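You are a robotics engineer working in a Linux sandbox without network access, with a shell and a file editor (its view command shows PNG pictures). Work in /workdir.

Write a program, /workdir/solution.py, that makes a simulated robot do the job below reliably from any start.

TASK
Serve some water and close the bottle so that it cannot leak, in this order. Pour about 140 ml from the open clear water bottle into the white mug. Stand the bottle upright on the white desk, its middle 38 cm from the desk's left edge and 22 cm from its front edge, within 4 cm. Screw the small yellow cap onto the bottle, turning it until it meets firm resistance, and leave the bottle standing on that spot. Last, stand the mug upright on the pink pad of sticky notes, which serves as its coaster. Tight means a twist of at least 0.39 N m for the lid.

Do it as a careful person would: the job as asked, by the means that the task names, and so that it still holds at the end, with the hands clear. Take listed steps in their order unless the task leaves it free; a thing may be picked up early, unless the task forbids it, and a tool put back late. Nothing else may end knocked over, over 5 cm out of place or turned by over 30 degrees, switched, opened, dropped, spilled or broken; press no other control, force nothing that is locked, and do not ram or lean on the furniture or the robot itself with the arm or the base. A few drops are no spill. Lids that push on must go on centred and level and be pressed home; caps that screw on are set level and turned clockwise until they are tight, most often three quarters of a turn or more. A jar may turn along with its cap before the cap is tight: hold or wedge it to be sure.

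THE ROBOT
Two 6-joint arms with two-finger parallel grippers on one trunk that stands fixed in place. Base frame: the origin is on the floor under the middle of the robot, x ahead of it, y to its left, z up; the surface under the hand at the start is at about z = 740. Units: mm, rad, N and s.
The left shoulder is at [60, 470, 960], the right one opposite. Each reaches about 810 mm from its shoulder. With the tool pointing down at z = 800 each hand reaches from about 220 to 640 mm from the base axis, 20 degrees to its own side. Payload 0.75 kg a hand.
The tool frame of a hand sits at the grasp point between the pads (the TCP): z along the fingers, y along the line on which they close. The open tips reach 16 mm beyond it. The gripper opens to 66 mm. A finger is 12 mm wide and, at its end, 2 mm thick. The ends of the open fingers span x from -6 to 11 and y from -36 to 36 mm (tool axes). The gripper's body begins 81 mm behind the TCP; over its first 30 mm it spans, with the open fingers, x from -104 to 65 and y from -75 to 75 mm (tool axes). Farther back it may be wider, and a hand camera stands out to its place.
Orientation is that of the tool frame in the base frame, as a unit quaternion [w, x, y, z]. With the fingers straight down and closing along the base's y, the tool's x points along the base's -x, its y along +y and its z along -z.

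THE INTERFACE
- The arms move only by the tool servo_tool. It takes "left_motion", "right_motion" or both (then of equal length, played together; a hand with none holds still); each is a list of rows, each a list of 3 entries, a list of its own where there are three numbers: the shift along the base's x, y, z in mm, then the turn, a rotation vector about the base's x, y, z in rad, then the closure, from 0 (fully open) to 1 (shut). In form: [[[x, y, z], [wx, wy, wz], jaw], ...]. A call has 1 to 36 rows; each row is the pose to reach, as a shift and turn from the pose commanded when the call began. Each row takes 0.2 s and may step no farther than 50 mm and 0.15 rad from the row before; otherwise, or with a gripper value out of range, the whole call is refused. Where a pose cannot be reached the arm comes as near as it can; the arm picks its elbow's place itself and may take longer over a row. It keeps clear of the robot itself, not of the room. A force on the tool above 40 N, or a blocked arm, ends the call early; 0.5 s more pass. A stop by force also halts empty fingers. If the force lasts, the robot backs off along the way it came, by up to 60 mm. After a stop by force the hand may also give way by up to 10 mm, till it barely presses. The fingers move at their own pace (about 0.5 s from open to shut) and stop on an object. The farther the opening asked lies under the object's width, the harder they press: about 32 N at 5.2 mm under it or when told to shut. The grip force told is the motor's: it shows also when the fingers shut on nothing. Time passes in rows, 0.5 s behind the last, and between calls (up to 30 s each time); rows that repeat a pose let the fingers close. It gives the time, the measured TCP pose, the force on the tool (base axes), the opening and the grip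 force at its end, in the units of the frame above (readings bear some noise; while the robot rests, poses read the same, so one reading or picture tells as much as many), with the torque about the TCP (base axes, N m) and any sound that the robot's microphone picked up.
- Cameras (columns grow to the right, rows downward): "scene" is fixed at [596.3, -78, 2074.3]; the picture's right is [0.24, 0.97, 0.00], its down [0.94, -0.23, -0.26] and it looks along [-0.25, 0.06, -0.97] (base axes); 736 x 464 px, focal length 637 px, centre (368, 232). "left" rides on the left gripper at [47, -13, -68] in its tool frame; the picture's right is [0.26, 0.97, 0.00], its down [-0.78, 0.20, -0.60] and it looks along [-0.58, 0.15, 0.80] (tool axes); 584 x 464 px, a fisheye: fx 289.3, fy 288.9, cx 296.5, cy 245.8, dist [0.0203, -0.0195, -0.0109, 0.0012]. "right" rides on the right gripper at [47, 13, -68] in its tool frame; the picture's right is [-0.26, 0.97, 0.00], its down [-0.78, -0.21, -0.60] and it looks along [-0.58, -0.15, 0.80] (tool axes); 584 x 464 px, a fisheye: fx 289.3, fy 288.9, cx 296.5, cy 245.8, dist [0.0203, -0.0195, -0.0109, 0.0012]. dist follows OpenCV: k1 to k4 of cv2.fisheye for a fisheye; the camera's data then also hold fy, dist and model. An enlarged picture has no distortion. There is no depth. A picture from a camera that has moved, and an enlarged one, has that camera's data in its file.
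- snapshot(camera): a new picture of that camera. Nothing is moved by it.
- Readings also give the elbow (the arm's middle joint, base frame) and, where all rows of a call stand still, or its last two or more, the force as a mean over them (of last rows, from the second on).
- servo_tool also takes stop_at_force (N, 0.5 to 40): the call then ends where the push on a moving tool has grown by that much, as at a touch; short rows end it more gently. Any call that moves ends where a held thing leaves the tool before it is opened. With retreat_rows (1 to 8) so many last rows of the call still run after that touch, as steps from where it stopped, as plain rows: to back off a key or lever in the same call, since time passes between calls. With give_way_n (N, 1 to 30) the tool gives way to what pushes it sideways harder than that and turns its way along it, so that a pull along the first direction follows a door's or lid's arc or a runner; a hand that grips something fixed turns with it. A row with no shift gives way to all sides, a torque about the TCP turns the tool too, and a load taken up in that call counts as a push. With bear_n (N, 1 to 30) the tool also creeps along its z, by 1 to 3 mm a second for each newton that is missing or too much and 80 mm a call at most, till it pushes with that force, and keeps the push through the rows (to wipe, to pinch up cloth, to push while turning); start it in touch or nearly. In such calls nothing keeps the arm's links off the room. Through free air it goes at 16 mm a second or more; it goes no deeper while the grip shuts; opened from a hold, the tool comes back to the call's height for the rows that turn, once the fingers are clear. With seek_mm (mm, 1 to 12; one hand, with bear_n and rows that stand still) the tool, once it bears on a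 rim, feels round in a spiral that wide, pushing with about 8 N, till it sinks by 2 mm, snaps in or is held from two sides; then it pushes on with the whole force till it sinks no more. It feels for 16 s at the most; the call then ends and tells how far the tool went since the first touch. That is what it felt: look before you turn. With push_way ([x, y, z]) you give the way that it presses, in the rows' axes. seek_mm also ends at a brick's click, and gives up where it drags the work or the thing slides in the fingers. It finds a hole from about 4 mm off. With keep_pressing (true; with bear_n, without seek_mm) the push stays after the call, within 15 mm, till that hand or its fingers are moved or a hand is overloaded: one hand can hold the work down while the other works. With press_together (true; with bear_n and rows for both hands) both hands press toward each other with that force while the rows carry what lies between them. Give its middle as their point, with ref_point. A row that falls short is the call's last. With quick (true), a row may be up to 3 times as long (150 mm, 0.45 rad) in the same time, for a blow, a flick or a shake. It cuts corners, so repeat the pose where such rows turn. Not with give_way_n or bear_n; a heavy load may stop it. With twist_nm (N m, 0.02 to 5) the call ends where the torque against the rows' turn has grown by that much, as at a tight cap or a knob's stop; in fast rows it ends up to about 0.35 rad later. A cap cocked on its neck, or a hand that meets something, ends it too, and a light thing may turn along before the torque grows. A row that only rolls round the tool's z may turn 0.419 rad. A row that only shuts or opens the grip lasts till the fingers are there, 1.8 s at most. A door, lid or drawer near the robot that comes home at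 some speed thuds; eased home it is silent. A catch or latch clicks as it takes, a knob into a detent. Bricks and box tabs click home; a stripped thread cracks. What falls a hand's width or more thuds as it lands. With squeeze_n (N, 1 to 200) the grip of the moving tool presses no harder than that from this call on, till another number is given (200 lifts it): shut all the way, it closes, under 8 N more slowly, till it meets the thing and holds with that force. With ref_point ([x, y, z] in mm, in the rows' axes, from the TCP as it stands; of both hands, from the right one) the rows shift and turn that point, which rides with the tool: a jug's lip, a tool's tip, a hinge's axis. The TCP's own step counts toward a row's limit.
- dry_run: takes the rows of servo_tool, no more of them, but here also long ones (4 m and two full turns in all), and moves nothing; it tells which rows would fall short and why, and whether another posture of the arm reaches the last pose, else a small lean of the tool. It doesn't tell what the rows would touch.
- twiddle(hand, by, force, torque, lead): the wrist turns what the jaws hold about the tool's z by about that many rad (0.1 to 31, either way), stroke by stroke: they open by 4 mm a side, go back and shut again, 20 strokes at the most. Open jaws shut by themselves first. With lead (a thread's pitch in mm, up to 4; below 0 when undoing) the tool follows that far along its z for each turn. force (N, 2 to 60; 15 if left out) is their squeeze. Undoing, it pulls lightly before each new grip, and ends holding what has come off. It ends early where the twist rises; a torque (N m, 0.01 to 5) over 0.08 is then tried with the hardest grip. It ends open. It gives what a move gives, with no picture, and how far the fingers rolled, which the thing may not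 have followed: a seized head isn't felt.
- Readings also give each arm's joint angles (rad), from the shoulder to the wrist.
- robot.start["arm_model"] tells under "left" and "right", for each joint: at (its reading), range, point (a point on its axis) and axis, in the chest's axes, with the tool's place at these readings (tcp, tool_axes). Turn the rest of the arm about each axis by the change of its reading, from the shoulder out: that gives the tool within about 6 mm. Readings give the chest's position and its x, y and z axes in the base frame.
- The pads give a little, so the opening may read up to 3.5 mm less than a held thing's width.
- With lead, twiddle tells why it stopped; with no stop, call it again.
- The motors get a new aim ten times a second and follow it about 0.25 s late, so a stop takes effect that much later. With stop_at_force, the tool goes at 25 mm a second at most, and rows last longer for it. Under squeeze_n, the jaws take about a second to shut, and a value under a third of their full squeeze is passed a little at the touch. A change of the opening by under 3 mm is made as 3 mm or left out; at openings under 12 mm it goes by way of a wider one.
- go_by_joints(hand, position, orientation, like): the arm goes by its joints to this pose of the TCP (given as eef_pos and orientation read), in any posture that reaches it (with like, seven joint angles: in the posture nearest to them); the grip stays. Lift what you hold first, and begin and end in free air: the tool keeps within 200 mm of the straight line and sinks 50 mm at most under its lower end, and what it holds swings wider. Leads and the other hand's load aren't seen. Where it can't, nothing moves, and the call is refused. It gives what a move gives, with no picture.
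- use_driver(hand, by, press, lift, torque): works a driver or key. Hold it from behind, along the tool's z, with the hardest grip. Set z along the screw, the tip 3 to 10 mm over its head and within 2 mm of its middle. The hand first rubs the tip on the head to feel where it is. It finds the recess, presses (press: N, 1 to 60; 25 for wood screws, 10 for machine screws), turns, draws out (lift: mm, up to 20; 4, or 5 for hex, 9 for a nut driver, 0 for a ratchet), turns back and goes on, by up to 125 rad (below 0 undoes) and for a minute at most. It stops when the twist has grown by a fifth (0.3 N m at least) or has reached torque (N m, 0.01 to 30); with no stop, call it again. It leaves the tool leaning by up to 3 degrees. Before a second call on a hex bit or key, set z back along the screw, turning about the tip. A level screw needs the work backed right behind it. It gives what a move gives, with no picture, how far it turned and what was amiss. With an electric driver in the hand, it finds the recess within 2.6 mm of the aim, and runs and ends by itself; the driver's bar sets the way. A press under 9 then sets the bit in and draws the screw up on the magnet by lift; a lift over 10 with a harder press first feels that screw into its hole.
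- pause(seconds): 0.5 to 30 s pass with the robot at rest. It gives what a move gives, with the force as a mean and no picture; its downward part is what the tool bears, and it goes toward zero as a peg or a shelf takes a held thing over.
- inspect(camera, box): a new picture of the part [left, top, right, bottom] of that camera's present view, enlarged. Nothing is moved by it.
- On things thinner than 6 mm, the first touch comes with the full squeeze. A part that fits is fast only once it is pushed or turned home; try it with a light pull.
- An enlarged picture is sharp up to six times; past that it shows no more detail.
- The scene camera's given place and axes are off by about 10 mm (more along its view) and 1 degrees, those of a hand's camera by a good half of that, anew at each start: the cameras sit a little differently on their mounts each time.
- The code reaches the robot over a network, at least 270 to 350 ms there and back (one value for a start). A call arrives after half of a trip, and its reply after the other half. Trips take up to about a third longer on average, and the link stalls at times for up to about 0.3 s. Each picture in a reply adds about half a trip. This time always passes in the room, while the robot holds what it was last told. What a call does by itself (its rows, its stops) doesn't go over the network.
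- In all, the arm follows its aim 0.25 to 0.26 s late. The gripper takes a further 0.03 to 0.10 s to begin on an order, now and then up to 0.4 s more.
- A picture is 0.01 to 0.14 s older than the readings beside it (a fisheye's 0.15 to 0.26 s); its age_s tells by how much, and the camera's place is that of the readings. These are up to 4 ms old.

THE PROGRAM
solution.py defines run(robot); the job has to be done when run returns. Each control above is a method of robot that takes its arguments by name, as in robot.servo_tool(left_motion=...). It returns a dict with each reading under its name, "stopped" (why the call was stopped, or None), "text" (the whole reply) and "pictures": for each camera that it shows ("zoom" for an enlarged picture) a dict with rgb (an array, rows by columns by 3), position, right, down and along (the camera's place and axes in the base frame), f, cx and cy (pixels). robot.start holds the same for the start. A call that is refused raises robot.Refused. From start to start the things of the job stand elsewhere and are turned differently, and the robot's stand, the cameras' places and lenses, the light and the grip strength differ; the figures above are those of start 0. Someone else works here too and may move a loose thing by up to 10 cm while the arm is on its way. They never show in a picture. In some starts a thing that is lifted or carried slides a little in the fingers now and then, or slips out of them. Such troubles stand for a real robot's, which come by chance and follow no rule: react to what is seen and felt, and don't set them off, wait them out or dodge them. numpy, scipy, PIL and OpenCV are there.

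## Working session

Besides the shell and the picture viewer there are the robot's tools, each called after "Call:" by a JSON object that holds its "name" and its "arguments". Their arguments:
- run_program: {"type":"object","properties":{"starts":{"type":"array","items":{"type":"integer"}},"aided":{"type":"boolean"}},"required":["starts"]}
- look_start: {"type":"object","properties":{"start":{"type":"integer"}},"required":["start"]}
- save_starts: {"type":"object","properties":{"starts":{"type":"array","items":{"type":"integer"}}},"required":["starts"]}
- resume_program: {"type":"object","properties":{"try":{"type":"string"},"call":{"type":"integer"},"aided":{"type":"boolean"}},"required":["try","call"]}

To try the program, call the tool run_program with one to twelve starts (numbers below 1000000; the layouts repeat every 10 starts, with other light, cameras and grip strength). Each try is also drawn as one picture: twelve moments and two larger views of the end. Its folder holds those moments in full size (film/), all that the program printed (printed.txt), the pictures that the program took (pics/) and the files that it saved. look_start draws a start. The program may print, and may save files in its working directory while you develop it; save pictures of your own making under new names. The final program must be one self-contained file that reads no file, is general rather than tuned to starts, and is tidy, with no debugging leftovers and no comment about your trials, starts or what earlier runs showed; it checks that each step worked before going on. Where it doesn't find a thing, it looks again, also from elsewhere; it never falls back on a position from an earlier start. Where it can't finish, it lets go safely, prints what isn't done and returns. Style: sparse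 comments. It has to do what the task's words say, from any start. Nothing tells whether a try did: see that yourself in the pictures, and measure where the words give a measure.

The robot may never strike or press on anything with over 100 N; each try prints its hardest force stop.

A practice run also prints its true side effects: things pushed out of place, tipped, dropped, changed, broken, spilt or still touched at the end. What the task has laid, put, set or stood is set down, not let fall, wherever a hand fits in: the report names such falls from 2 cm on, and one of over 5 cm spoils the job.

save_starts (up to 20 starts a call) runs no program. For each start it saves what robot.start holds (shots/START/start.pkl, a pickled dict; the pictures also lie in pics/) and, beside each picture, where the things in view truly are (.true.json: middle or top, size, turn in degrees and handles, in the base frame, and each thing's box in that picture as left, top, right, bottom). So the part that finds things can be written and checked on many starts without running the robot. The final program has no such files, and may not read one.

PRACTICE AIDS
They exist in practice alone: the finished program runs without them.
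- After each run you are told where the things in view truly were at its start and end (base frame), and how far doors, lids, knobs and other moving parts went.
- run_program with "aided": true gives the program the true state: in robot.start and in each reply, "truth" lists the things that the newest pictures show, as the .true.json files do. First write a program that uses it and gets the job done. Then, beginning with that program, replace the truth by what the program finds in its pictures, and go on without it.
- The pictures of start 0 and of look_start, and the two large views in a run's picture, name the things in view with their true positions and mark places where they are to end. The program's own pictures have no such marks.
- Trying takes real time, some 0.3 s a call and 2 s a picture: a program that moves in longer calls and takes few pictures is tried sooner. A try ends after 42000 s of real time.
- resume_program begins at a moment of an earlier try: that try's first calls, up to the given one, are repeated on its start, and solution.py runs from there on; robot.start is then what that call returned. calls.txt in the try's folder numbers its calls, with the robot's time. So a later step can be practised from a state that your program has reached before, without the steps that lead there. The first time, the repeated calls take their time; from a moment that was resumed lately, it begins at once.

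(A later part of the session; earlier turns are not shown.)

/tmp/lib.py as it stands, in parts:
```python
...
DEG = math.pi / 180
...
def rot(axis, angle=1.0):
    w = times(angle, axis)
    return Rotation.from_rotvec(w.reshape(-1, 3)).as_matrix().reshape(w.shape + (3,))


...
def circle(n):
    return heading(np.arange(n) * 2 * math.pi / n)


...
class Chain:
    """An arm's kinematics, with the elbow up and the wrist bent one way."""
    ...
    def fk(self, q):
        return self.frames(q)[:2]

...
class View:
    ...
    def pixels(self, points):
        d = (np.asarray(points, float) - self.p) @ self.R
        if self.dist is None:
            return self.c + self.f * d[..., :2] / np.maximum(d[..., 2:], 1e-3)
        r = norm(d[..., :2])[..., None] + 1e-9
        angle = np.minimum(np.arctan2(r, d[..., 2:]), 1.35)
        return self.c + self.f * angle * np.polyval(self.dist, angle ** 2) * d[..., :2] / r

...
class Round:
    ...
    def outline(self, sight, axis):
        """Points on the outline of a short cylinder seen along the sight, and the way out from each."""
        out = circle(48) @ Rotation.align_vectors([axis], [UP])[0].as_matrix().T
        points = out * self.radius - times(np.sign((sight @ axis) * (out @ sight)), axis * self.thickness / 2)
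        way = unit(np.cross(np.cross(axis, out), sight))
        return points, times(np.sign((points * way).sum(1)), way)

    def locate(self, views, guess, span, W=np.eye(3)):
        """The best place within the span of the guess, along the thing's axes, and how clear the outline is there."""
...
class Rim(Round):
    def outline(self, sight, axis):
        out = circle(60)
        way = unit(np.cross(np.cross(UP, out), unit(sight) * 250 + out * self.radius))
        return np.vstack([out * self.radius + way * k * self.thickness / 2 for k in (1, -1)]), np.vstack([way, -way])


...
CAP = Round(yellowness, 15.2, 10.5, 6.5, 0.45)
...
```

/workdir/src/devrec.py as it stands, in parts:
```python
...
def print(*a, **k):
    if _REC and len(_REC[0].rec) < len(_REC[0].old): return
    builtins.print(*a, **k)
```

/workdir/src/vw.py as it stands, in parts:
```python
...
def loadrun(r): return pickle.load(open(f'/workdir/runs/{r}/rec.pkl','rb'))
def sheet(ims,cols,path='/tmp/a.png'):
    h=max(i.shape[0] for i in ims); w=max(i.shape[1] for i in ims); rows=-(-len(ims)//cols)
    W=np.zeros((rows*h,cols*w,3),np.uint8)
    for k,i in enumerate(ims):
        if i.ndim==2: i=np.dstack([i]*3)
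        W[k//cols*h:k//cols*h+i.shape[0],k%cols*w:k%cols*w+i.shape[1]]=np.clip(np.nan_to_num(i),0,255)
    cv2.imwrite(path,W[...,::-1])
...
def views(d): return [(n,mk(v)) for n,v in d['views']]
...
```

```bash
cd /workdir && cat /tmp/tr.py /tmp/v1.py; python3 /tmp/tr.py 021_start20 'water bottle' right 42 125 | cut -c1-200
```

```text
import sys; sys.path.insert(0,'/workdir/src')
from vw import *
d=loadrun(sys.argv[1]); name=sys.argv[2]; side=sys.argv[3]; a,b=int(sys.argv[4]),int(sys.argv[5])
ch=Chain(d['start'],side); err=d['err'][side]; last=None
for n,(c,kw,r) in enumerate(d['rec']):
    if side+'_eef_pos' in r: last=r
    if not a<=n+1<=b: continue
    w,x,y,z=last[side+'_orientation']; p,R=ch.fk(ch.ik(np.array(last[side+'_eef_pos']),Rotation.from_quat([x,y,z,w]).as_matrix())[0]+err[:6])
    t=[x for x in r.get('truth',[]) if x['name']==name]
    extra=[l for l in r.get('text','').split('\n') if not l.startswith(('left','right','chest','time')) and c=='servo_tool']
    print(n+1,c,len(kw.get(side+'_motion',[])),last['time'],p.round(),last[side+'_grip_width'],(t[0]['centre'],t[0]['yaw'],t[0]['tilt'],R.T@(t[0]['centre']-p)) if t else '',extra or '')
import sys; sys.path.insert(0,'/workdir/src')
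from vw import *
d=loadrun(sys.argv[1]); V=views(d); a,b=int(sys.argv[2]),int(sys.argv[3]); st=int(sys.argv[4]) if len(sys.argv)>4 else 1
S=[(n,v) for n,v in V if a<=n<=b][::st][:18]
sheet([label(v.rgb,f'{n} {v.side}',280) for n,v in S],6 if len(S)>8 else 4)
42 servo_tool 0 92.4 [ 324. -431. 1129.] 66.0 ([574.0, -49.0, 846.0], 119.0, 0, array([-317.48,  336.28,  272.91])) 
43 servo_tool 0 119.3 [ 324. -431. 1128.] 66.0 ([574.0, -49.0, 846.0], 119.0, 0, array([-317.82,  335.95,  272.67])) 
44 inspect 0 119.3 [ 324. -431. 1128.] 66.0 ([574.0, -49.0, 846.0], 119.0, 0, array([-317.82,  335.95,  272.67])) 
45 servo_tool 0 124.1 [ 324. -431. 1128.] 66.0 ([574.0, -49.0, 846.0], 119.0, 0, array([-317.82,  335.95,  272.67])) 
46 servo_tool 27 130.6 [ 479. -102. 1011.] 66.0 ([574.0, -49.0, 846.0], 119.0, 0, array([130.8 ,  -0.21, 148.3 ])) 
47 inspect 0 130.6 [ 479. -102. 1011.] 66.0 ([574.0, -49.0, 846.0], 119.0, 0, array([130.8 ,  -0.21, 148.3 ])) 
48 servo_tool 7 133.5 [568. -52. 978.] 66.0 ([574.0, -49.0, 846.0], 119.0, 0, array([125.47,  -0.07,  41.08])) 
49 inspect 0 133.5 [568. -52. 978.] 66.0 ([574.0, -49.0, 846.0], 119.0, 0, array([125.47,  -0.07,  41.08])) 
50 servo_tool 3 135.7 [569. -52. 978.] 66.0 ([574.0, -49.0, 846.0], 119.0, 0, array([125.98,  -0.  ,  39.95])) 
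51 servo_tool 5 137.6 [568. -52. 926.] 66.0 ([574.0, -49.0, 846.0], 119.0, 0, array([75.53, -0.38, 26.29])) 
52 servo_tool 10 140.5 [567. -51. 825.] 66.0 ([574.0, -49.0, 846.0], 119.0, 0, array([-21.73,  -1.52,   1.33])) 
53 servo_tool 2 141.8 [567. -51. 823.] 66.0 ([574.0, -49.0, 846.0], 119.0, 0, array([-23.81,  -1.4 ,   0.71])) 
54 servo_tool 6 144.0 [568. -51. 823.] 53.7 ([574.0, -48.0, 847.0], 119.0, 0, array([-24.75,  -0.72,   0.28])) 
55 servo_tool 4 145.7 [567. -51. 846.] 53.7 ([571.0, -51.0, 847.0], 119.0, 3, array([-1.62, -1.47,  2.93])) 
56 servo_tool 15 149.8 [ 500. -109.  943.] 51.5 ([504.0, -108.0, 944.0], 112.0, 3, array([-2.24, -1.05,  3.45])) 
57 servo_tool 0 154.0 [ 500. -108.  943.] 51.4 ([504.0, -108.0, 944.0], 112.0, 3, array([-1.91, -1.15,  3.52])) 
58 inspect 0 154.0 [ 500. -108.  943.] 51.4 ([504.0, -108.0, 944.0], 112.0, 3, array([-1.91, -1.15,  3.52])) 
59 inspect 0 154.0 [ 500. -108.  943.] 51.4 ([504.0, -108.0, 944.0], 112.0, 3, array([-1.91, -1.15,  3.52])) 
60 servo_tool 11 158.3 [492. -87. 872.] 51.5 ([495.0, -85.0, 873.0], 111.0, 46, array([-2.09, -0.  ,  3.27])) 
61 servo_tool 2 159.6 [491. -84. 871.] 51.5 ([495.0, -82.0, 872.0], 112.0, 46, array([-1.93,  0.04,  3.88])) 
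62 servo_tool 1 160.7 [493. -87. 872.] 51.5 ([496.0, -85.0, 873.0], 111.0, 50, array([-2.11, -0.02,  3.56])) 
63 inspect 0 160.7 [493. -87. 872.] 51.5 ([496.0, -85.0, 872.0], 111.0, 50, array([-1.47,  0.73,  3.73])) 
64 servo_tool 1 162.5 [495. -81. 874.] 51.5 ([498.0, -78.0, 874.0], 111.0, 54, array([-2.07,  0.79,  3.73])) 
65 inspect 0 162.5 [495. -81. 874.] 51.5 ([498.0, -78.0, 874.0], 111.0, 54, array([-2.07,  0.79,  3.73])) 
66 servo_tool 1 164.3 [493. -75. 875.] 51.5 ([496.0, -73.0, 875.0], 111.0, 58, array([-1.33,  0.71,  2.9 ])) 
67 inspect 0 164.3 [493. -75. 875.] 51.5 ([496.0, -72.0, 875.0], 111.0, 58, array([-2.18,  1.21,  3.07])) 
68 servo_tool 1 166.1 [490. -72. 876.] 51.5 ([493.0, -69.0, 876.0], 111.0, 62, array([-2.61,  0.6 ,  3.36])) 
69 inspect 0 166.1 [490. -72. 876.] 51.5 ([493.0, -69.0, 876.0], 111.0, 62, array([-2.61,  0.6 ,  3.36])) 
70 servo_tool 1 167.9 [491. -67. 878.] 51.5 ([494.0, -65.0, 878.0], 111.0, 66, array([-2.12,  0.23,  3.26])) 
71 inspect 0 167.9 [491. -67. 878.] 51.5 ([494.0, -65.0, 878.0], 110.0, 66, array([-2.12,  0.23,  3.26])) 
72 servo_tool 1 169.8 [490. -67. 878.] 51.5 ([493.0, -64.0, 877.0], 110.0, 69, array([-2.02,  1.3 ,  3.43])) 
73 inspect 0 169.8 [490. -67. 878.] 51.5 ([493.0, -63.0, 877.0], 110.0, 69, array([-2.95,  1.65,  3.57])) 
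74 servo_tool 1 171.5 [492. -74. 874.] 51.5 ([495.0, -71.0, 873.0], 110.0, 73, array([-2.49,  1.14,  3.04])) 
75 inspect 0 171.5 [492. -74. 874.] 51.5 ([495.0, -71.0, 873.0], 110.0, 73, array([-2.49,  1.14,  3.04])) 
76 servo_tool 1 173.3 [495. -79. 871.] 51.5 ([497.0, -76.0, 871.0], 109.0, 75, array([-2.37,  0.76,  2.82])) 
77 inspect 0 173.3 [495. -79. 871.] 51.5 ([497.0, -76.0, 871.0], 109.0, 75, array([-2.37,  0.76,  2.82])) 
78 servo_tool 1 175.1 [495. -79. 871.] 51.5 ([498.0, -76.0, 870.0], 109.0, 77, array([-2.57,  1.66,  3.09])) 
79 inspect 0 175.1 [495. -79. 871.] 51.5 ([498.0, -76.0, 870.0], 109.0, 77, array([-2.57,  1.66,  3.09])) 
80 servo_tool 1 176.9 [494. -78. 871.] 51.5 ([498.0, -75.0, 870.0], 108.0, 78, array([-2.58,  1.41,  4.04])) 
81 inspect 0 176.9 [494. -78. 871.] 51.5 ([497.0, -75.0, 870.0], 108.0, 79, array([-2.7 ,  1.48,  3.05])) 
82 servo_tool 1 178.7 [494. -78. 872.] 51.5 ([497.0, -75.0, 871.0], 106.0, 80, array([-2.33,  1.31,  3.05])) 
83 inspect 0 178.7 [494. -78. 872.] 51.5 ([497.0, -75.0, 871.0], 105.0, 80, array([-2.33,  1.31,  3.05])) 
84 servo_tool 1 180.5 [495. -78. 872.] 51.5 ([498.0, -75.0, 871.0], 104.0, 81, array([-2.18,  1.04,  3.37])) 
85 inspect 0 180.5 [495. -78. 872.] 51.5 ([498.0, -74.0, 872.0], 104.0, 81, array([-3.32,  0.21,  3.47])) 
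86 servo_tool 1 182.3 [495. -77. 873.] 51.5 ([498.0, -74.0, 872.0], 104.0, 83, array([-2.75,  0.97,  3.86])) 
87 inspect 0 182.3 [495. -77. 873.] 51.5 ([498.0, -75.0, 872.0], 103.0, 83, array([-1.77,  0.83,  3.73])) 
88 servo_tool 1 184.2 [494. -77. 873.] 51.5 ([498.0, -74.0, 872.0], 102.0, 84, array([-2.17,  1.29,  3.92])) 
89 inspect 0 184.2 [494. -77. 873.] 51.5 ([498.0, -74.0, 872.0], 102.0, 84, array([-2.17,  1.29,  3.92])) 
90 servo_tool 1 186.0 [495. -79. 872.] 51.5 ([498.0, -76.0, 871.0], 102.0, 85, array([-2.75,  1.42,  3.54])) 
91 inspect 0 186.0 [495. -79. 872.] 51.5 ([498.0, -76.0, 871.0], 103.0, 85, array([-2.75,  1.42,  3.54])) 
92 servo_tool 1 187.7 [494. -79. 872.] 51.5 ([497.0, -76.0, 871.0], 103.0, 86, array([-2.22,  1.32,  3.27])) 
93 inspect 0 187.7 [494. -79. 872.] 51.5 ([497.0, -75.0, 871.0], 103.0, 86, array([-3.2 ,  1.39,  3.4 ])) 
94 servo_tool 1 189.6 [495. -81. 872.] 51.5 ([498.0, -79.0, 871.0], 100.0, 87, array([-1.79,  1.1 ,  3.68])) 
95 inspect 0 189.6 [495. -81. 872.] 51.5 ([498.0, -79.0, 870.0], 101.0, 87, array([-1.72,  2.1 ,  3.7 ])) 
96 servo_tool 1 191.4 [494. -80. 874.] 51.5 ([497.0, -77.0, 873.0], 95.0, 88, array([-3.  ,  0.73,  3.34])) 
97 inspect 0 191.4 [494. -80. 874.] 51.5 ([497.0, -77.0, 874.0], 93.0, 88, array([-3.06, -0.26,  3.32])) 
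98 servo_tool 1 193.3 [493. -78. 875.] 51.5 ([496.0, -75.0, 874.0], 78.0, 89, array([-2.92,  1.17,  3.35])) 
99 inspect 0 193.3 [493. -78. 875.] 51.5 ([496.0, -76.0, 874.0], 68.0, 89, array([-1.93,  1.14,  3.23])) 
100 servo_tool 1 195.1 [495. -79. 876.] 51.5 ([497.0, -76.0, 875.0], 36.0, 90, array([-2.61,  1.16,  2.84])) 
101 inspect 0 195.1 [495. -79. 876.] 51.5 ([498.0, -76.0, 875.0], 30.0, 90, array([-2.48,  1.16,  3.84])) 
102 servo_tool 1 196.9 [494. -79. 876.] 51.5 ([497.0, -76.0, 875.0], -36.0, 91, array([-3.11,  1.01,  3.03])) 
103 inspect 0 196.9 [494. -79. 876.] 51.5 ([497.0, -77.0, 875.0], -37.0, 91, array([-2.11,  1.02,  2.9 ])) 
104 servo_tool 1 198.7 [494. -78. 879.] 51.5 ([497.0, -75.0, 877.0], -46.0, 92, array([-2.77,  1.49,  2.9 ])) 
105 inspect 0 198.7 [494. -78. 879.] 51.5 ([498.0, -75.0, 877.0], -44.0, 92, array([-2.64,  1.5 ,  3.89])) 
106 servo_tool 1 200.6 [494. -77. 880.] 51.4 ([497.0, -74.0, 878.0], -48.0, 93, array([-2.74,  1.52,  3.6 ])) 
107 inspect 0 200.6 [494. -77. 880.] 51.4 ([496.0, -74.0, 878.0], -52.0, 93, array([-2.87,  1.5 ,  2.61])) 
108 servo_tool 1 202.4 [495. -78. 881.] 51.4 ([498.0, -75.0, 879.0], -51.0, 93, array([-2.55,  1.51,  3.81])) 
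109 inspect 0 202.4 [495. -78. 881.] 51.4 ([498.0, -75.0, 879.0], -51.0, 93, array([-2.55,  1.51,  3.81])) 
110 servo_tool 1 204.2 [495. -77. 882.] 51.4 ([498.0, -74.0, 881.0], -51.0, 93, array([-2.7 ,  1.31,  3.75])) 
111 inspect 0 204.2 [495. -77. 882.] 51.4 ([498.0, -74.0, 881.0], -51.0, 93, array([-2.7 ,  1.31,  3.75])) 
112 servo_tool 1 206.0 [495. -77. 882.] 51.3 ([498.0, -74.0, 881.0], -51.0, 93, array([-2.62,  1.41,  3.64])) 
113 inspect 0 206.0 [495. -77. 882.] 51.3 ([498.0, -74.0, 881.0], -51.0, 93, array([-2.62,  1.41,  3.64])) 
114 servo_tool 4 208.4 [494. -78. 870.] 51.3 ([497.0, -75.0, 869.0], 111.0, 79, array([-2.65,  1.25,  3.3 ])) 
115 pause 0 210.8 [494. -78. 870.] 51.3 ([497.0, -75.0, 870.0], 111.0, 79, array([-2.84,  0.81,  3.19])) 
116 inspect 0 210.8 [494. -78. 870.] 51.3 ([497.0, -75.0, 870.0], 111.0, 79, array([-2.84,  0.81,  3.19])) 
117 servo_tool 16 215.6 [ 506. -107.  965.] 49.3 ([507.0, -108.0, 961.0], 113.0, 1, array([ 4.17, -1.35,  1.17])) ['heard: crack']
118 servo_tool 0 219.6 [ 506. -107.  965.] 49.3 ([507.0, -108.0, 961.0], 113.0, 1, array([ 3.95, -1.3 ,  1.25])) 
119 servo_tool 14 223.4 [419. -81. 894.] 49.3 ([420.0, -83.0, 891.0], 108.0, 2, array([ 3.35, -1.72,  0.98])) 
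120 servo_tool 4 225.1 [421. -80. 887.] 49.3 ([421.0, -81.0, 883.0], 108.0, 2, array([ 4.08, -1.  ,  1.07])) 
121 servo_tool 3 226.6 [422. -80. 879.] 49.3 ([422.0, -81.0, 875.0], 108.0, 2, array([ 3.73, -0.79,  0.86])) 
122 servo_tool 3 228.0 [421. -81. 869.] 49.3 ([421.0, -82.0, 865.0], 108.0, 2, array([ 4.27, -0.86,  0.35])) 
123 servo_tool 3 229.5 [422. -82. 861.] 49.3 ([422.0, -83.0, 857.0], 108.0, 2, array([ 3.82, -1.37,  0.43])) 
124 servo_tool 3 231.0 [423. -82. 851.] 49.3 ([423.0, -84.0, 847.0], 107.0, 2, array([ 3.77, -1.56,  0.86])) 
125 servo_tool 3 232.5 [425. -81. 850.] 49.3 ([425.0, -82.0, 847.0], 107.0, 0, array([ 3.22, -1.42,  0.58])) 
```

View /workdir/runs/021_start20/film.png

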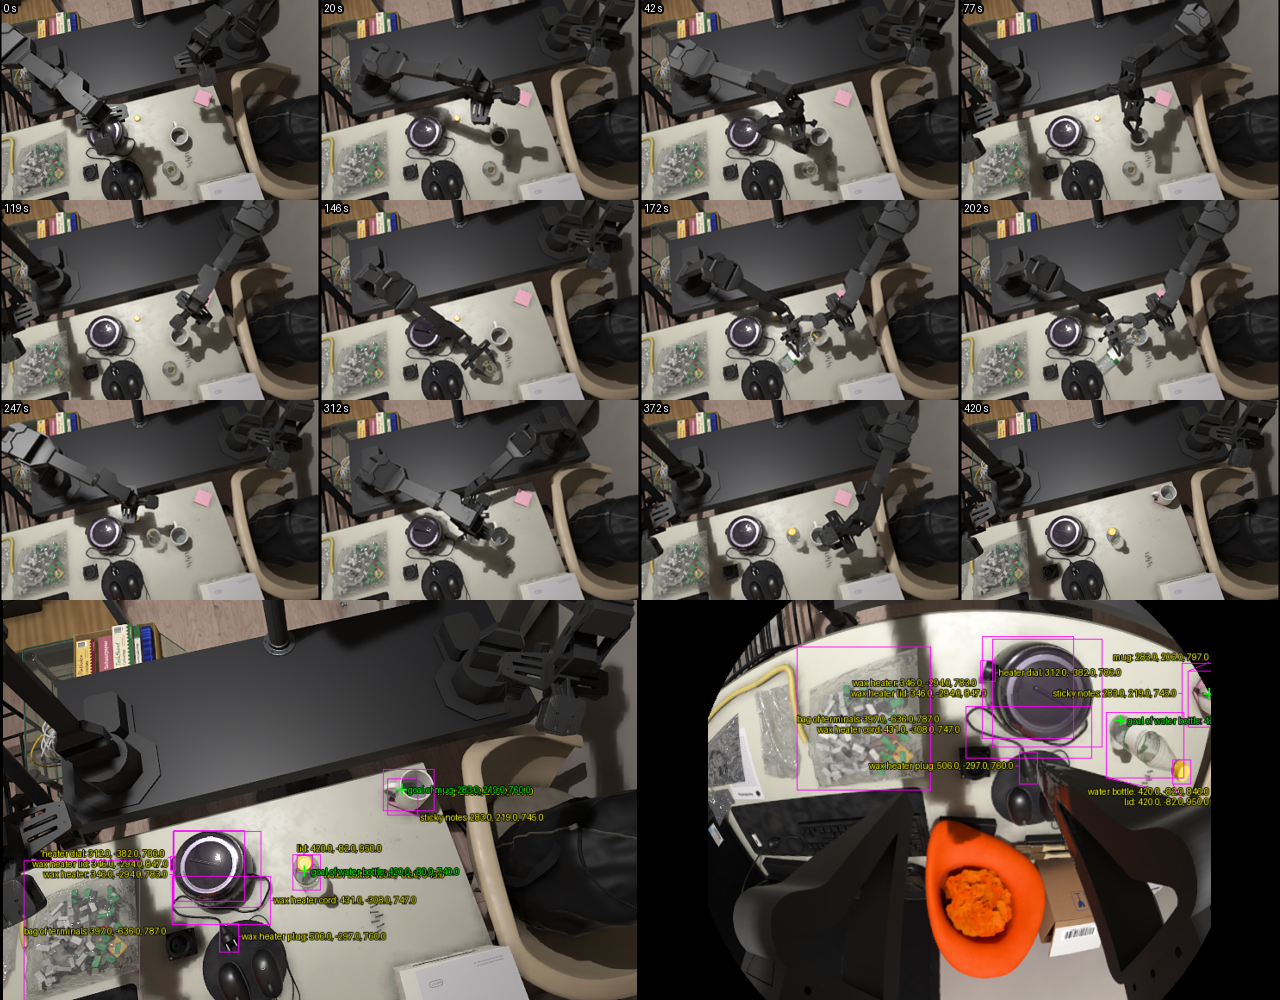

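```bash
cd /workdir && cat > /tmp/g1.py <<'E'
import sys; sys.path.insert(0,'/workdir/src')
from vw import *
for run in sys.argv[1:]:
    d=loadrun(run); last=None
    print(run)
    for n,(c,kw,r) in enumerate(d['rec']):
        if 'right_grip_width' not in r: continue
        now=(r['left_grip_width'],r['left_grip_force'],r['right_grip_width'],r['right_grip_force'])
        extra=[l for l in r.get('text','').split('\n') if not l.startswith(('left','right','chest','time')) and c=='servo_tool']
        if last is None or max(abs(a-b) for a,b in zip(now,last))>0.9 or extra: print(n+1,r['time'],now,kw.get('squeeze_n'),extra or '')
        last=now
E
python3 /tmp/g1.py 020_start20 021_start20
```

```text
020_start20
1 3.0 (66.0, 0.2, 66.0, 0.1) None 
69 174.2 (66.0, 0.0, 54.2, 17.6) 20 
123 230.3 (66.0, 0.0, 53.2, 17.1) None 
127 233.8 (66.0, 0.2, 53.2, 18.1) None 
129 235.6 (66.0, 0.1, 53.2, 16.9) None 
134 241.7 (66.0, 0.0, 53.1, 17.8) None 
136 246.9 (66.0, 0.0, 52.0, 18.8) None 
142 261.4 (66.0, 0.0, 65.6, 0.1) None 
145 272.0 (66.0, 0.1, 51.3, 0.1) None 
158 299.2 (66.0, 0.0, 31.0, 12.9) 15 
185 370.7 (66.0, 0.1, 30.9, 11.7) None 
021_start20
1 3.0 (66.0, 0.2, 66.0, 0.1) None 
54 144.0 (66.0, 0.1, 53.7, 19.9) 26 
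56 149.8 (66.0, 0.0, 51.5, 21.3) None 
57 154.0 (66.0, 0.2, 51.4, 20.4) None 
117 215.6 (66.0, 0.0, 49.3, 21.2) None ['heard: crack']
127 235.5 (66.0, 0.1, 66.0, 0.0) None 
130 246.7 (66.0, 0.0, 52.0, 0.1) None 
141 271.7 (66.0, 0.0, 31.0, 12.2) 15 
143 278.9 (66.0, 0.1, 30.8, 16.3) None 
149 290.2 (66.0, 0.1, 30.8, 16.4) None 
151 295.1 (53.5, 22.1, 30.8, 16.0) 26 
153 301.6 (53.4, 21.2, 30.7, 15.6) None 
161 319.9 (53.4, 21.4, 30.6, 14.5) None 
164 324.6 (51.2, 22.4, 30.6, 15.7) None ['heard: crack']
165 326.8 (51.2, 22.8, 30.3, 32.2) 32 
170 344.6 (50.6, 20.5, 30.3, 31.8) None ['stopped in row 5 (right hand): the torque grew by the amount asked; the commanded pose is now the measured one']
171 345.7 (50.7, 21.6, 30.3, 32.1) None 
172 346.7 (50.5, 20.5, 30.3, 32.3) None 
177 353.1 (50.3, 19.7, 52.3, 0.1) None 
180 360.8 (66.0, 0.0, 52.3, 0.0) None 
182 372.2 (40.1, 0.1, 52.3, 0.0) None 
193 387.7 (7.4, 33.2, 52.3, 0.1) 32 
194 389.4 (6.0, 33.3, 52.3, 0.0) None 
204 409.3 (40.1, 0.2, 52.3, 0.1) None 
```

```bash
cd /workdir && ls runs/*/rec.pkl; python3 /tmp/g1.py $(ls runs/01[0-8]*/rec.pkl runs/00[5-9]*/rec.pkl 2>/dev/null | cut -d/ -f2) 2>&1 | cut -c1-170 | grep -v "^1 " | head -150
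```

```text
runs/003_start0/rec.pkl
runs/004_start0/rec.pkl
runs/004_start13/rec.pkl
runs/004_start25/rec.pkl
runs/005_start0/rec.pkl
runs/005_start6/rec.pkl
runs/006_start0/rec.pkl
runs/007_start0/rec.pkl
runs/008_start0/rec.pkl
runs/009_start0/rec.pkl
runs/010_start0/rec.pkl
runs/011_start0/rec.pkl
runs/012_start0/rec.pkl
runs/013_start0/rec.pkl
runs/014_start0/rec.pkl
runs/015_start0/rec.pkl
runs/016_start0/rec.pkl
runs/017_start0/rec.pkl
runs/018_start0/rec.pkl
runs/019_start10/rec.pkl
runs/019_start11/rec.pkl
runs/019_start12/rec.pkl
runs/019_start13/rec.pkl
runs/019_start14/rec.pkl
runs/019_start15/rec.pkl
runs/019_start16/rec.pkl
runs/019_start17/rec.pkl
runs/019_start18/rec.pkl
runs/019_start19/rec.pkl
runs/020_start20/rec.pkl
runs/021_start20/rec.pkl
005_start0
005_start6
006_start0
007_start0
73 104.1 (65.9, 0.1, 56.0, 16.5) 18 
104 157.1 (65.9, 0.1, 56.2, 16.2) None 
008_start0
73 104.1 (65.9, 0.1, 56.0, 16.5) 18 
104 157.1 (65.9, 0.1, 56.2, 16.2) None 
117 185.4 (65.9, 0.0, 65.9, 0.2) None 
132 216.5 (65.9, 0.1, 50.9, 0.0) None 
141 231.6 (65.9, 0.1, 30.6, 15.0) 15 
009_start0
62 91.2 (65.9, 0.1, 0.0, 24.8) None 
65 98.6 (65.9, 0.0, 65.5, 0.1) None 
010_start0
73 104.1 (65.9, 0.1, 56.0, 16.5) 18 
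104 157.1 (65.9, 0.1, 56.2, 16.2) None 
117 185.4 (65.9, 0.0, 65.9, 0.2) None 
132 216.5 (65.9, 0.1, 50.9, 0.0) None 
141 231.6 (65.9, 0.1, 30.6, 15.0) 15 
011_start0
73 104.1 (65.9, 0.1, 56.0, 16.5) 18 
104 157.1 (65.9, 0.1, 56.2, 16.2) None 
117 185.4 (65.9, 0.0, 65.9, 0.2) None 
132 216.5 (65.9, 0.1, 50.9, 0.0) None 
141 231.6 (65.9, 0.1, 30.6, 15.0) 15 
155 262.0 (55.7, 16.8, 30.6, 14.9) 20 
012_start0
73 104.1 (65.9, 0.1, 56.0, 16.5) 18 
104 157.1 (65.9, 0.1, 56.2, 16.2) None 
117 185.4 (65.9, 0.0, 65.9, 0.2) None 
132 216.5 (65.9, 0.1, 50.9, 0.0) None 
141 231.6 (65.9, 0.1, 30.6, 15.0) 15 
155 262.0 (55.7, 16.8, 30.6, 14.9) 20 
158 273.8 (55.7, 17.6, 30.6, 14.7) None 
162 280.9 (55.7, 18.5, 30.6, 16.0) None 
163 282.2 (55.7, 17.5, 30.6, 15.9) None 
177 317.1 (55.7, 17.6, 0.0, 0.1) None 
013_start0
73 104.1 (65.9, 0.1, 56.0, 16.5) 18 
104 157.1 (65.9, 0.1, 56.2, 16.2) None 
117 185.4 (65.9, 0.0, 65.9, 0.2) None 
132 216.5 (65.9, 0.1, 50.9, 0.0) None 
141 231.6 (65.9, 0.1, 30.6, 15.0) 15 
155 262.0 (55.7, 16.8, 30.6, 14.9) 20 
014_start0
73 104.1 (65.9, 0.1, 56.0, 16.5) 18 
104 157.1 (65.9, 0.1, 56.2, 16.2) None 
117 185.4 (65.9, 0.0, 65.9, 0.2) None 
132 216.5 (65.9, 0.1, 50.9, 0.0) None 
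141 231.6 (65.9, 0.1, 30.6, 15.0) 15 
155 262.0 (55.7, 16.8, 30.6, 14.9) 20 
158 277.5 (55.7, 17.5, 30.6, 16.5) None 
015_start0
73 104.1 (65.9, 0.1, 56.0, 16.5) 18 
104 157.1 (65.9, 0.1, 56.2, 16.2) None 
117 185.4 (65.9, 0.0, 65.9, 0.2) None 
132 216.5 (65.9, 0.1, 50.9, 0.0) None 
141 231.6 (65.9, 0.1, 30.6, 15.0) 15 
155 262.0 (55.7, 16.8, 30.6, 14.9) 20 
160 282.6 (55.7, 18.3, 30.6, 15.2) None 
177 308.6 (55.7, 18.4, 47.7, 0.0) None 
179 313.6 (55.7, 17.6, 0.0, 0.0) None 
016_start0
73 104.1 (65.9, 0.1, 56.0, 16.5) 18 
104 157.1 (65.9, 0.1, 56.2, 16.2) None 
117 185.4 (65.9, 0.0, 65.9, 0.2) None 
132 216.5 (65.9, 0.1, 50.9, 0.0) None 
141 231.6 (65.9, 0.1, 30.6, 15.0) 15 
155 262.0 (55.7, 16.8, 30.6, 14.9) 20 
160 282.6 (55.7, 18.3, 30.6, 15.2) None 
177 324.2 (55.9, 18.1, 30.8, 16.0) None ['the right tool went since the first touch: [5.6, 3.0, -1.3]']
179 333.4 (55.7, 17.2, 47.5, 0.1) None 
181 367.0 (56.4, 20.6, 25.3, 15.4) None 
183 431.5 (55.9, 17.8, 65.9, 0.1) None 
017_start0
73 104.1 (65.9, 0.1, 56.0, 16.5) 18 
104 157.1 (65.9, 0.1, 56.2, 16.2) None 
117 185.4 (65.9, 0.0, 65.9, 0.2) None 
132 216.5 (65.9, 0.1, 50.9, 0.0) None 
141 231.6 (65.9, 0.1, 30.6, 15.0) 15 
155 262.0 (55.7, 16.8, 30.6, 14.9) 20 
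157 275.2 (55.7, 17.5, 30.6, 16.5) None 
159 281.8 (55.7, 17.6, 30.6, 15.4) None 
162 285.5 (55.7, 17.3, 30.6, 15.1) None 
167 291.8 (55.9, 17.2, 30.2, 31.2) 30 
174 304.5 (55.7, 17.8, 30.2, 31.9) None 
018_start0
73 104.1 (65.9, 0.1, 56.0, 16.5) 18 
104 157.1 (65.9, 0.1, 56.2, 16.2) None 
117 185.4 (65.9, 0.0, 65.9, 0.2) None 
132 216.5 (65.9, 0.1, 50.9, 0.0) None 
141 231.6 (65.9, 0.1, 30.6, 15.0) 15 
155 262.0 (55.7, 16.8, 30.6, 14.9) 20 
157 275.2 (55.7, 17.5, 30.6, 16.5) None 
159 281.8 (55.7, 17.6, 30.6, 15.4) None 
162 285.5 (55.7, 17.3, 30.6, 15.1) None 
167 291.8 (55.9, 17.2, 30.2, 31.2) 30 
174 304.5 (55.7, 17.8, 30.2, 31.9) None 
182 323.2 (55.7, 17.6, 46.4, 0.0) None 
185 332.6 (55.7, 17.7, 30.6, 32.0) 32 
190 341.0 (54.5, 17.1, 30.6, 32.0) None 
194 347.0 (52.6, 17.4, 30.6, 32.1) None 
210 369.8 (52.8, 17.6, 27.9, 32.0) None 
212 372.6 (53.0, 18.0, 24.5, 32.2) None 
214 375.9 (53.0, 18.2, 0.0, 24.6) None ['stopped in row 6 (right hand): the held thing left the tool; the commanded pose is now the measured one']
```

```bash
cd /workdir && python3 /tmp/v1.py 021_start20 130 206; python3 /tmp/tr.py 021_start20 'lid' right 139 178 | cut -c1-160; python3 /tmp/tr.py 021_start20 'mug' left 190 206 | cut -c1-160
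```

```text
139 servo_tool 2 266.8 [ 294. -141.  791.] 52.0 ([300.0, -140.0, 746.0], -90.0, 0, array([-2.51, -6.53, 44.77])) 
140 servo_tool 4 268.5 [ 294. -140.  760.] 52.0 ([300.0, -140.0, 746.0], -90.0, 0, array([-1.45, -5.45, 14.23])) 
141 servo_tool 6 271.7 [ 295. -138.  760.] 31.0 ([300.0, -140.0, 747.0], -90.0, 0, array([ 0.26, -5.43, 12.78])) 
142 servo_tool 4 273.4 [ 294. -139.  784.] 31.0 ([299.0, -141.0, 770.0], -90.0, 0, array([ 0.56, -5.03, 13.89])) 
143 servo_tool 22 278.9 [ 329. -431. 1130.] 30.8 ([334.0, -430.0, 1116.0], -151.0, 1, array([-4.79,  0.16, 14.18])) 
144 servo_tool 0 283.4 [ 329. -431. 1130.] 30.8 ([334.0, -430.0, 1116.0], -151.0, 1, array([-4.76,  0.17, 14.37])) 
145 inspect 0 283.4 [ 329. -431. 1130.] 30.8 ([334.0, -430.0, 1116.0], -151.0, 1, array([-4.76,  0.17, 14.37])) 
146 servo_tool 0 286.4 [ 329. -431. 1130.] 30.8 ([334.0, -430.0, 1116.0], -151.0, 1, array([-4.76,  0.17, 14.37])) 
147 inspect 0 286.4 [ 329. -431. 1130.] 30.8 ([334.0, -430.0, 1116.0], -151.0, 1, array([-4.76,  0.17, 14.37])) 
148 servo_tool 0 288.5 [ 329. -431. 1130.] 30.8 ([334.0, -430.0, 1116.0], -151.0, 1, array([-4.76,  0.17, 14.47])) 
149 servo_tool 0 290.2 [ 329. -431. 1130.] 30.8 ([334.0, -430.0, 1116.0], -151.0, 1, array([-4.76,  0.17, 14.47])) 
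150 servo_tool 0 292.9 [ 329. -431. 1130.] 30.8 ([334.0, -430.0, 1116.0], -151.0, 1, array([-4.76,  0.17, 14.47])) 
151 servo_tool 0 295.1 [ 329. -431. 1130.] 30.8 ([334.0, -430.0, 1116.0], -151.0, 1, array([-4.76,  0.17, 14.47])) 
152 servo_tool 16 299.5 [ 416.  -83. 1028.] 30.7 ([420.0, -83.0, 1014.0], -111.0, 4, array([-1.74, -3.26, 14.53])) 
153 servo_tool 6 301.6 [415. -81. 986.] 30.7 ([419.0, -82.0, 972.0], -111.0, 0, array([-1.6 , -3.85, 14.23])) 
154 servo_tool 13 305.1 [415. -80. 983.] 30.7 ([419.0, -76.0, 969.0], 160.0, 1, array([-0.41,  5.46, 13.96])) 
155 inspect 0 305.1 [415. -80. 983.] 30.7 ([418.0, -76.0, 969.0], 160.0, 1, array([ 0.33,  4.79, 13.96])) 
156 servo_tool 25 311.5 [415. -80. 983.] 30.7 ([423.0, -81.0, 969.0], -21.0, 1, array([ 6.75, -4.72, 14.19])) 
157 inspect 0 311.5 [415. -80. 983.] 30.7 ([423.0, -81.0, 969.0], -20.0, 1, array([ 6.75, -4.72, 14.19])) 
158 servo_tool 14 315.8 [418. -86. 978.] 30.6 ([427.0, -83.0, 964.0], 57.0, 0, array([ 9.14,  1.84, 14.17])) 
159 servo_tool 3 317.3 [417. -86. 971.] 30.6 ([426.0, -83.0, 957.0], 58.0, 0, array([ 8.75,  2.57, 13.97])) 
160 servo_tool 2 318.6 [419. -84. 971.] 30.6 ([428.0, -81.0, 957.0], 58.0, 1, array([ 9.25,  2.17, 14.07])) 
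161 servo_tool 2 319.9 [418. -85. 971.] 30.6 ([427.0, -82.0, 957.0], 58.0, 0, array([ 8.99,  2.55, 13.87])) 
162 servo_tool 2 321.2 [418. -85. 971.] 30.6 ([427.0, -82.0, 957.0], 58.0, 0, array([ 8.96,  2.64, 13.98])) 
163 servo_tool 2 322.5 [418. -85. 971.] 30.6 ([427.0, -82.0, 957.0], 58.0, 0, array([ 8.89,  2.2 , 13.98])) 
164 servo_tool 6 324.6 [418. -85. 967.] 30.6 ([426.0, -82.0, 953.0], 58.0, 0, array([ 8.71,  1.57, 14.37])) ['heard: crack']
165 servo_tool 6 326.8 [418. -85. 967.] 30.3 ([426.0, -82.0, 953.0], 57.0, 0, array([ 8.3 ,  1.47, 14.37])) 
166 servo_tool 16 331.0 [418. -84. 967.] 30.3 ([426.0, -84.0, 953.0], -2.0, 1, array([ 7.43, -3.47, 13.97])) 
167 servo_tool 15 334.9 [418. -84. 966.] 30.3 ([424.0, -86.0, 952.0], -62.0, 1, array([ 2.55, -5.98, 14.37])) 
168 servo_tool 15 338.8 [419. -84. 966.] 30.3 ([423.0, -85.0, 951.0], -122.0, 0, array([-2.6 , -2.34, 14.75])) 
169 servo_tool 15 342.7 [420. -87. 965.] 30.3 ([423.0, -84.0, 950.0], 178.0, 0, array([-1.06,  3.4 , 14.85])) 
170 servo_tool 15 344.6 [419. -86. 965.] 30.3 ([423.0, -83.0, 950.0], 164.0, 0, array([-0.65,  4.68, 14.86])) ['stopped in row 5 (right hand): the torque grew b
171 servo_tool 1 345.7 [419. -86. 965.] 30.3 ([422.0, -83.0, 950.0], 163.0, 0, array([-0.14,  4.44, 15.16])) 
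172 servo_tool 1 346.7 [418. -86. 965.] 30.3 ([422.0, -82.0, 950.0], 159.0, 0, array([ 0.19,  5.45, 14.96])) 
173 servo_tool 1 347.8 [418. -86. 965.] 30.3 ([421.0, -82.0, 950.0], 155.0, 0, array([ 0.91,  5.05, 14.96])) 
174 servo_tool 1 349.1 [417. -86. 966.] 30.3 ([421.0, -82.0, 951.0], 151.0, 0, array([ 0.52,  5.67, 14.66])) 
175 servo_tool 1 350.2 [416. -85. 966.] 30.3 ([420.0, -81.0, 951.0], 148.0, 0, array([ 1.08,  5.97, 14.86])) 
176 servo_tool 2 351.5 [416. -85. 966.] 30.3 ([420.0, -81.0, 951.0], 148.0, 1, array([ 0.98,  5.91, 14.86])) 
177 servo_tool 3 353.1 [417. -85. 966.] 52.3 ([420.0, -80.0, 950.0], 148.0, 1, array([ 2.71,  5.81, 15.91])) 
178 servo_tool 3 354.6 [418. -84. 998.] 52.3 ([420.0, -80.0, 950.0], 148.0, 1, array([ 2.49,  3.14, 47.63])) 
190 servo_tool 2 382.1 [481.  37. 866.] 40.1 ([430.0, 32.0, 787.0], -179.0, 0, array([ 45.24, -49.69,  65.86])) 
191 servo_tool 6 384.2 [482.  37. 815.] 40.1 ([430.0, 32.0, 787.0], -179.0, 0, array([ 19.16, -51.8 ,  21.58])) 
192 servo_tool 2 385.4 [481.  38. 814.] 39.8 ([430.0, 32.0, 788.0], -179.0, 1, array([ 17.34, -50.37,  21.03])) 
193 servo_tool 6 387.7 [480.  39. 814.] 7.4 ([431.0, 39.0, 791.0], 175.0, 5, array([ 20.46, -46.95,  15.87])) 
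194 servo_tool 4 389.4 [479.  39. 841.] 6.0 ([431.0, 33.0, 814.0], -179.0, 9, array([ 18.07, -47.44,  22.48])) 
195 servo_tool 25 395.4 [259. 159. 865.] 6.0 ([242.0, 110.0, 837.0], -121.0, 10, array([ 13.52, -51.89,  24.74])) 
196 snapshot 0 395.4 [259. 159. 865.] 6.0 ([242.0, 110.0, 837.0], -121.0, 10, array([ 13.52, -51.89,  24.74])) 
197 servo_tool 10 398.8 [292. 252. 866.] 6.0 ([273.0, 203.0, 838.0], -121.0, 10, array([ 14.7 , -51.97,  23.57])) 
198 servo_tool 4 400.5 [291. 254. 859.] 6.0 ([273.0, 205.0, 831.0], -121.0, 10, array([ 15.02, -52.21,  24.  ])) 
199 servo_tool 3 401.9 [292. 253. 850.] 6.0 ([274.0, 205.0, 822.0], -121.0, 10, array([ 15.13, -51.67,  24.2 ])) 
200 servo_tool 3 403.4 [291. 254. 842.] 6.0 ([273.0, 205.0, 814.0], -121.0, 10, array([ 14.76, -52.16,  23.74])) 
201 servo_tool 3 404.9 [291. 256. 831.] 6.0 ([272.0, 207.0, 803.0], -121.0, 9, array([ 14.76, -52.46,  23.79])) 
202 servo_tool 3 406.4 [294. 253. 828.] 6.2 ([275.0, 204.0, 801.0], -122.0, 9, array([ 15.22, -52.61,  22.25])) 
203 servo_tool 2 407.6 [294. 254. 828.] 6.1 ([276.0, 205.0, 801.0], -120.0, 9, array([ 14.38, -52.02,  22.94])) 
204 servo_tool 3 409.3 [293. 254. 828.] 40.1 ([283.0, 206.0, 797.0], -107.0, 0, array([ 10.59, -48.82,  30.03])) 
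205 servo_tool 7 411.5 [294. 252. 905.] 40.1 ([283.0, 206.0, 797.0], -107.0, 0, array([ 51.91, -46.5 ,  94.62])) 
206 inspect 0 411.5 [294. 252. 905.] 40.1 ([283.0, 206.0, 797.0], -107.0, 0, array([ 51.91, -46.5 ,  94.62])) 
```

View /tmp/a.png

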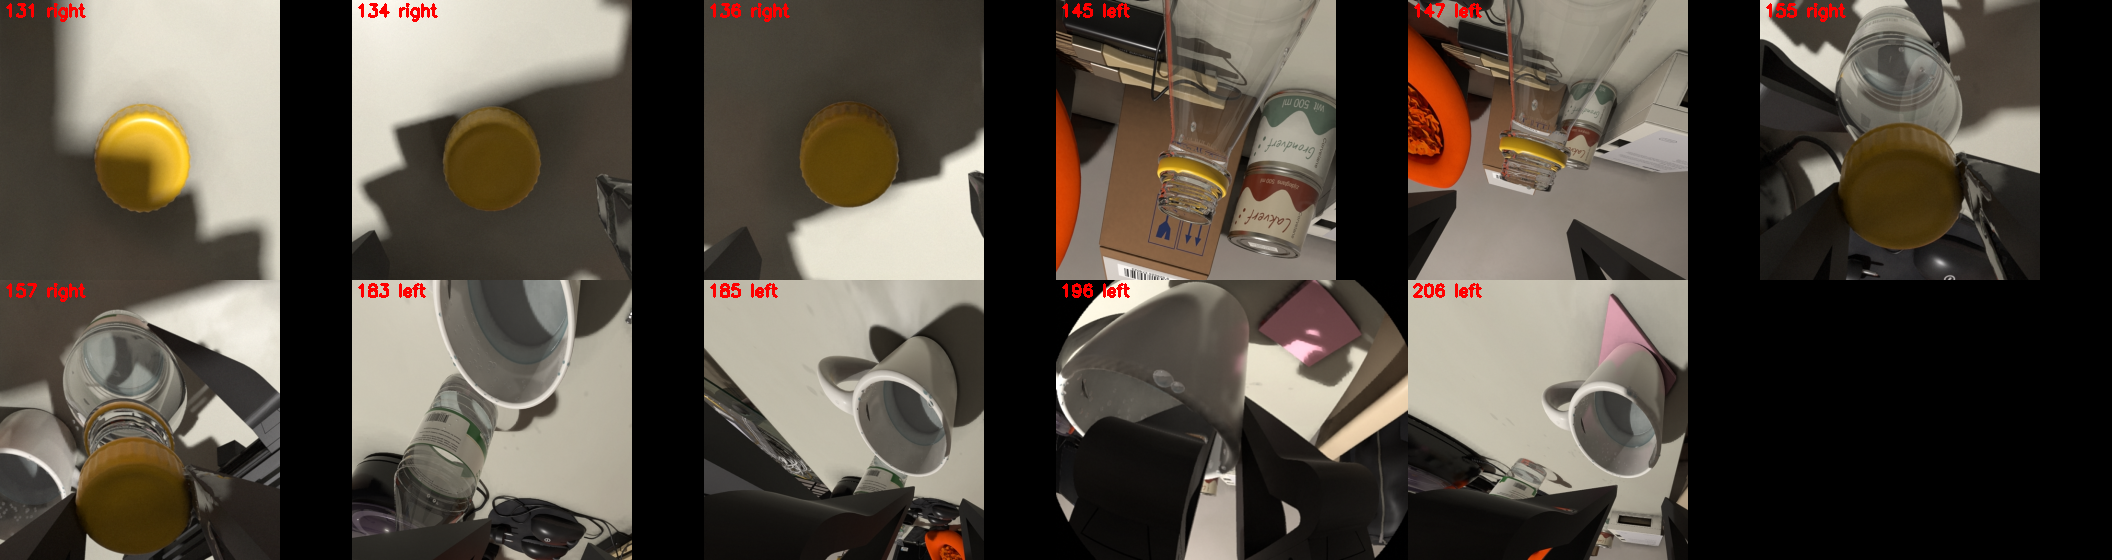

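```bash
cd /workdir && cat > /tmp/c1.py <<'E'
import sys; sys.path.insert(0,'/workdir/src')
from vw import *
d=loadrun('021_start20'); V=dict(views(d)); ch=Chain(d['start'],'right'); err=d['err']['right']
print(err[:9]/DEG, err[9:])
ims=[]
for n in (155,157):
    v=V[n]; p,R=ch.fk(v.q+err[:6]); guess=p+R[:,2]*12.3
    W=R@rot(X,math.pi)
    for span in ((7,4,0),(7,4,8)):
        pl,s=CAP.locate([v],guess,span,W); print(n,span,R.T@(pl-p),round(s,2))
    im=cv2.resize(v.rgb,None,fx=1.5,fy=1.5)
    pts,_=CAP.outline(pl-v.p,W[:,2])
    for u in v.pixels(pl+pts): cv2.circle(im,tuple(int(x) for x in u*1.5),2,(255,0,0),-1)
    ims.append(im)
    print([ (x['name'],x['centre'],x['tilt'],x.get('size')) for x in d['rec'][n-1][2]['truth'] if x['name'] in('lid','water bottle')])
sheet(ims,2)
for n in range(146,180):
    print(n,[ (x['name'],x['centre'],x['tilt']) for x in d['rec'][n-1][2].get('truth',[]) if x['name'] in('lid','water bottle')])
E
python3 /tmp/c1.py
```

```text
[-0.64  0.08 -0.28  0.82  2.64  0.82 -0.24  0.2   0.06] [ 2.35 -2.57 -2.  ]
155 (7, 4, 0) [ 2.84  0.56 12.3 ] 0.81
155 (7, 4, 8) [ 2.96  0.56 12.02] 0.81
[('water bottle', [426.0, -84.0, 847.0], 0, [64.0, 64.0, 213.0]), ('lid', [418.0, -76.0, 969.0], 1, [32.0, 32.0, 13.0])]
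157 (7, 4, 0) [ 3.4  0.6 12.3] 0.85
157 (7, 4, 8) [ 3.44  0.6  12.26] 0.85
[('water bottle', [426.0, -84.0, 847.0], 0, [64.0, 64.0, 213.0]), ('lid', [423.0, -81.0, 969.0], 1, [32.0, 32.0, 13.0])]
146 [('water bottle', [425.0, -81.0, 846.0], 0), ('lid', [334.0, -430.0, 1116.0], 1)]
147 [('water bottle', [425.0, -81.0, 846.0], 0), ('lid', [334.0, -430.0, 1116.0], 1)]
148 [('water bottle', [425.0, -81.0, 846.0], 0), ('lid', [334.0, -430.0, 1116.0], 1)]
149 [('water bottle', [425.0, -81.0, 846.0], 0), ('lid', [334.0, -430.0, 1116.0], 1)]
150 [('water bottle', [425.0, -81.0, 846.0], 0), ('lid', [334.0, -430.0, 1116.0], 1)]
151 [('water bottle', [426.0, -84.0, 847.0], 0), ('lid', [334.0, -430.0, 1116.0], 1)]
152 [('water bottle', [426.0, -84.0, 847.0], 0), ('lid', [420.0, -83.0, 1014.0], 4)]
153 [('water bottle', [426.0, -84.0, 847.0], 0), ('lid', [419.0, -82.0, 972.0], 0)]
154 [('water bottle', [426.0, -84.0, 847.0], 0), ('lid', [419.0, -76.0, 969.0], 1)]
155 [('water bottle', [426.0, -84.0, 847.0], 0), ('lid', [418.0, -76.0, 969.0], 1)]
156 [('water bottle', [426.0, -84.0, 847.0], 0), ('lid', [423.0, -81.0, 969.0], 1)]
157 [('water bottle', [426.0, -84.0, 847.0], 0), ('lid', [423.0, -81.0, 969.0], 1)]
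158 [('water bottle', [426.0, -84.0, 847.0], 0), ('lid', [427.0, -83.0, 964.0], 0)]
159 [('water bottle', [426.0, -84.0, 847.0], 0), ('lid', [426.0, -83.0, 957.0], 0)]
160 [('water bottle', [426.0, -83.0, 847.0], 0), ('lid', [428.0, -81.0, 957.0], 1)]
161 [('water bottle', [427.0, -83.0, 847.0], 1), ('lid', [427.0, -82.0, 957.0], 0)]
162 [('water bottle', [427.0, -83.0, 847.0], 1), ('lid', [427.0, -82.0, 957.0], 0)]
163 [('water bottle', [427.0, -83.0, 847.0], 0), ('lid', [427.0, -82.0, 957.0], 0)]
164 [('water bottle', [426.0, -83.0, 847.0], 0), ('lid', [426.0, -82.0, 953.0], 0)]
165 [('water bottle', [426.0, -83.0, 847.0], 0), ('lid', [426.0, -82.0, 953.0], 0)]
166 [('water bottle', [425.0, -84.0, 847.0], 1), ('lid', [426.0, -84.0, 953.0], 1)]
167 [('water bottle', [423.0, -85.0, 847.0], 1), ('lid', [424.0, -86.0, 952.0], 1)]
168 [('water bottle', [423.0, -85.0, 847.0], 0), ('lid', [423.0, -85.0, 951.0], 0)]
169 [('water bottle', [423.0, -84.0, 847.0], 0), ('lid', [423.0, -84.0, 950.0], 0)]
170 [('water bottle', [423.0, -83.0, 847.0], 0), ('lid', [423.0, -83.0, 950.0], 0)]
171 [('water bottle', [423.0, -83.0, 847.0], 0), ('lid', [422.0, -83.0, 950.0], 0)]
172 [('water bottle', [422.0, -83.0, 847.0], 0), ('lid', [422.0, -82.0, 950.0], 0)]
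173 [('water bottle', [422.0, -82.0, 847.0], 0), ('lid', [421.0, -82.0, 950.0], 0)]
174 [('water bottle', [421.0, -82.0, 847.0], 0), ('lid', [421.0, -82.0, 951.0], 0)]
175 [('water bottle', [420.0, -82.0, 848.0], 0), ('lid', [420.0, -81.0, 951.0], 0)]
176 [('water bottle', [420.0, -82.0, 848.0], 0), ('lid', [420.0, -81.0, 951.0], 1)]
177 [('water bottle', [420.0, -81.0, 847.0], 1), ('lid', [420.0, -80.0, 950.0], 1)]
178 [('water bottle', [420.0, -81.0, 847.0], 1), ('lid', [420.0, -80.0, 950.0], 1)]
179 [('water bottle', [420.0, -81.0, 847.0], 1), ('lid', [420.0, -80.0, 950.0], 1)]
```

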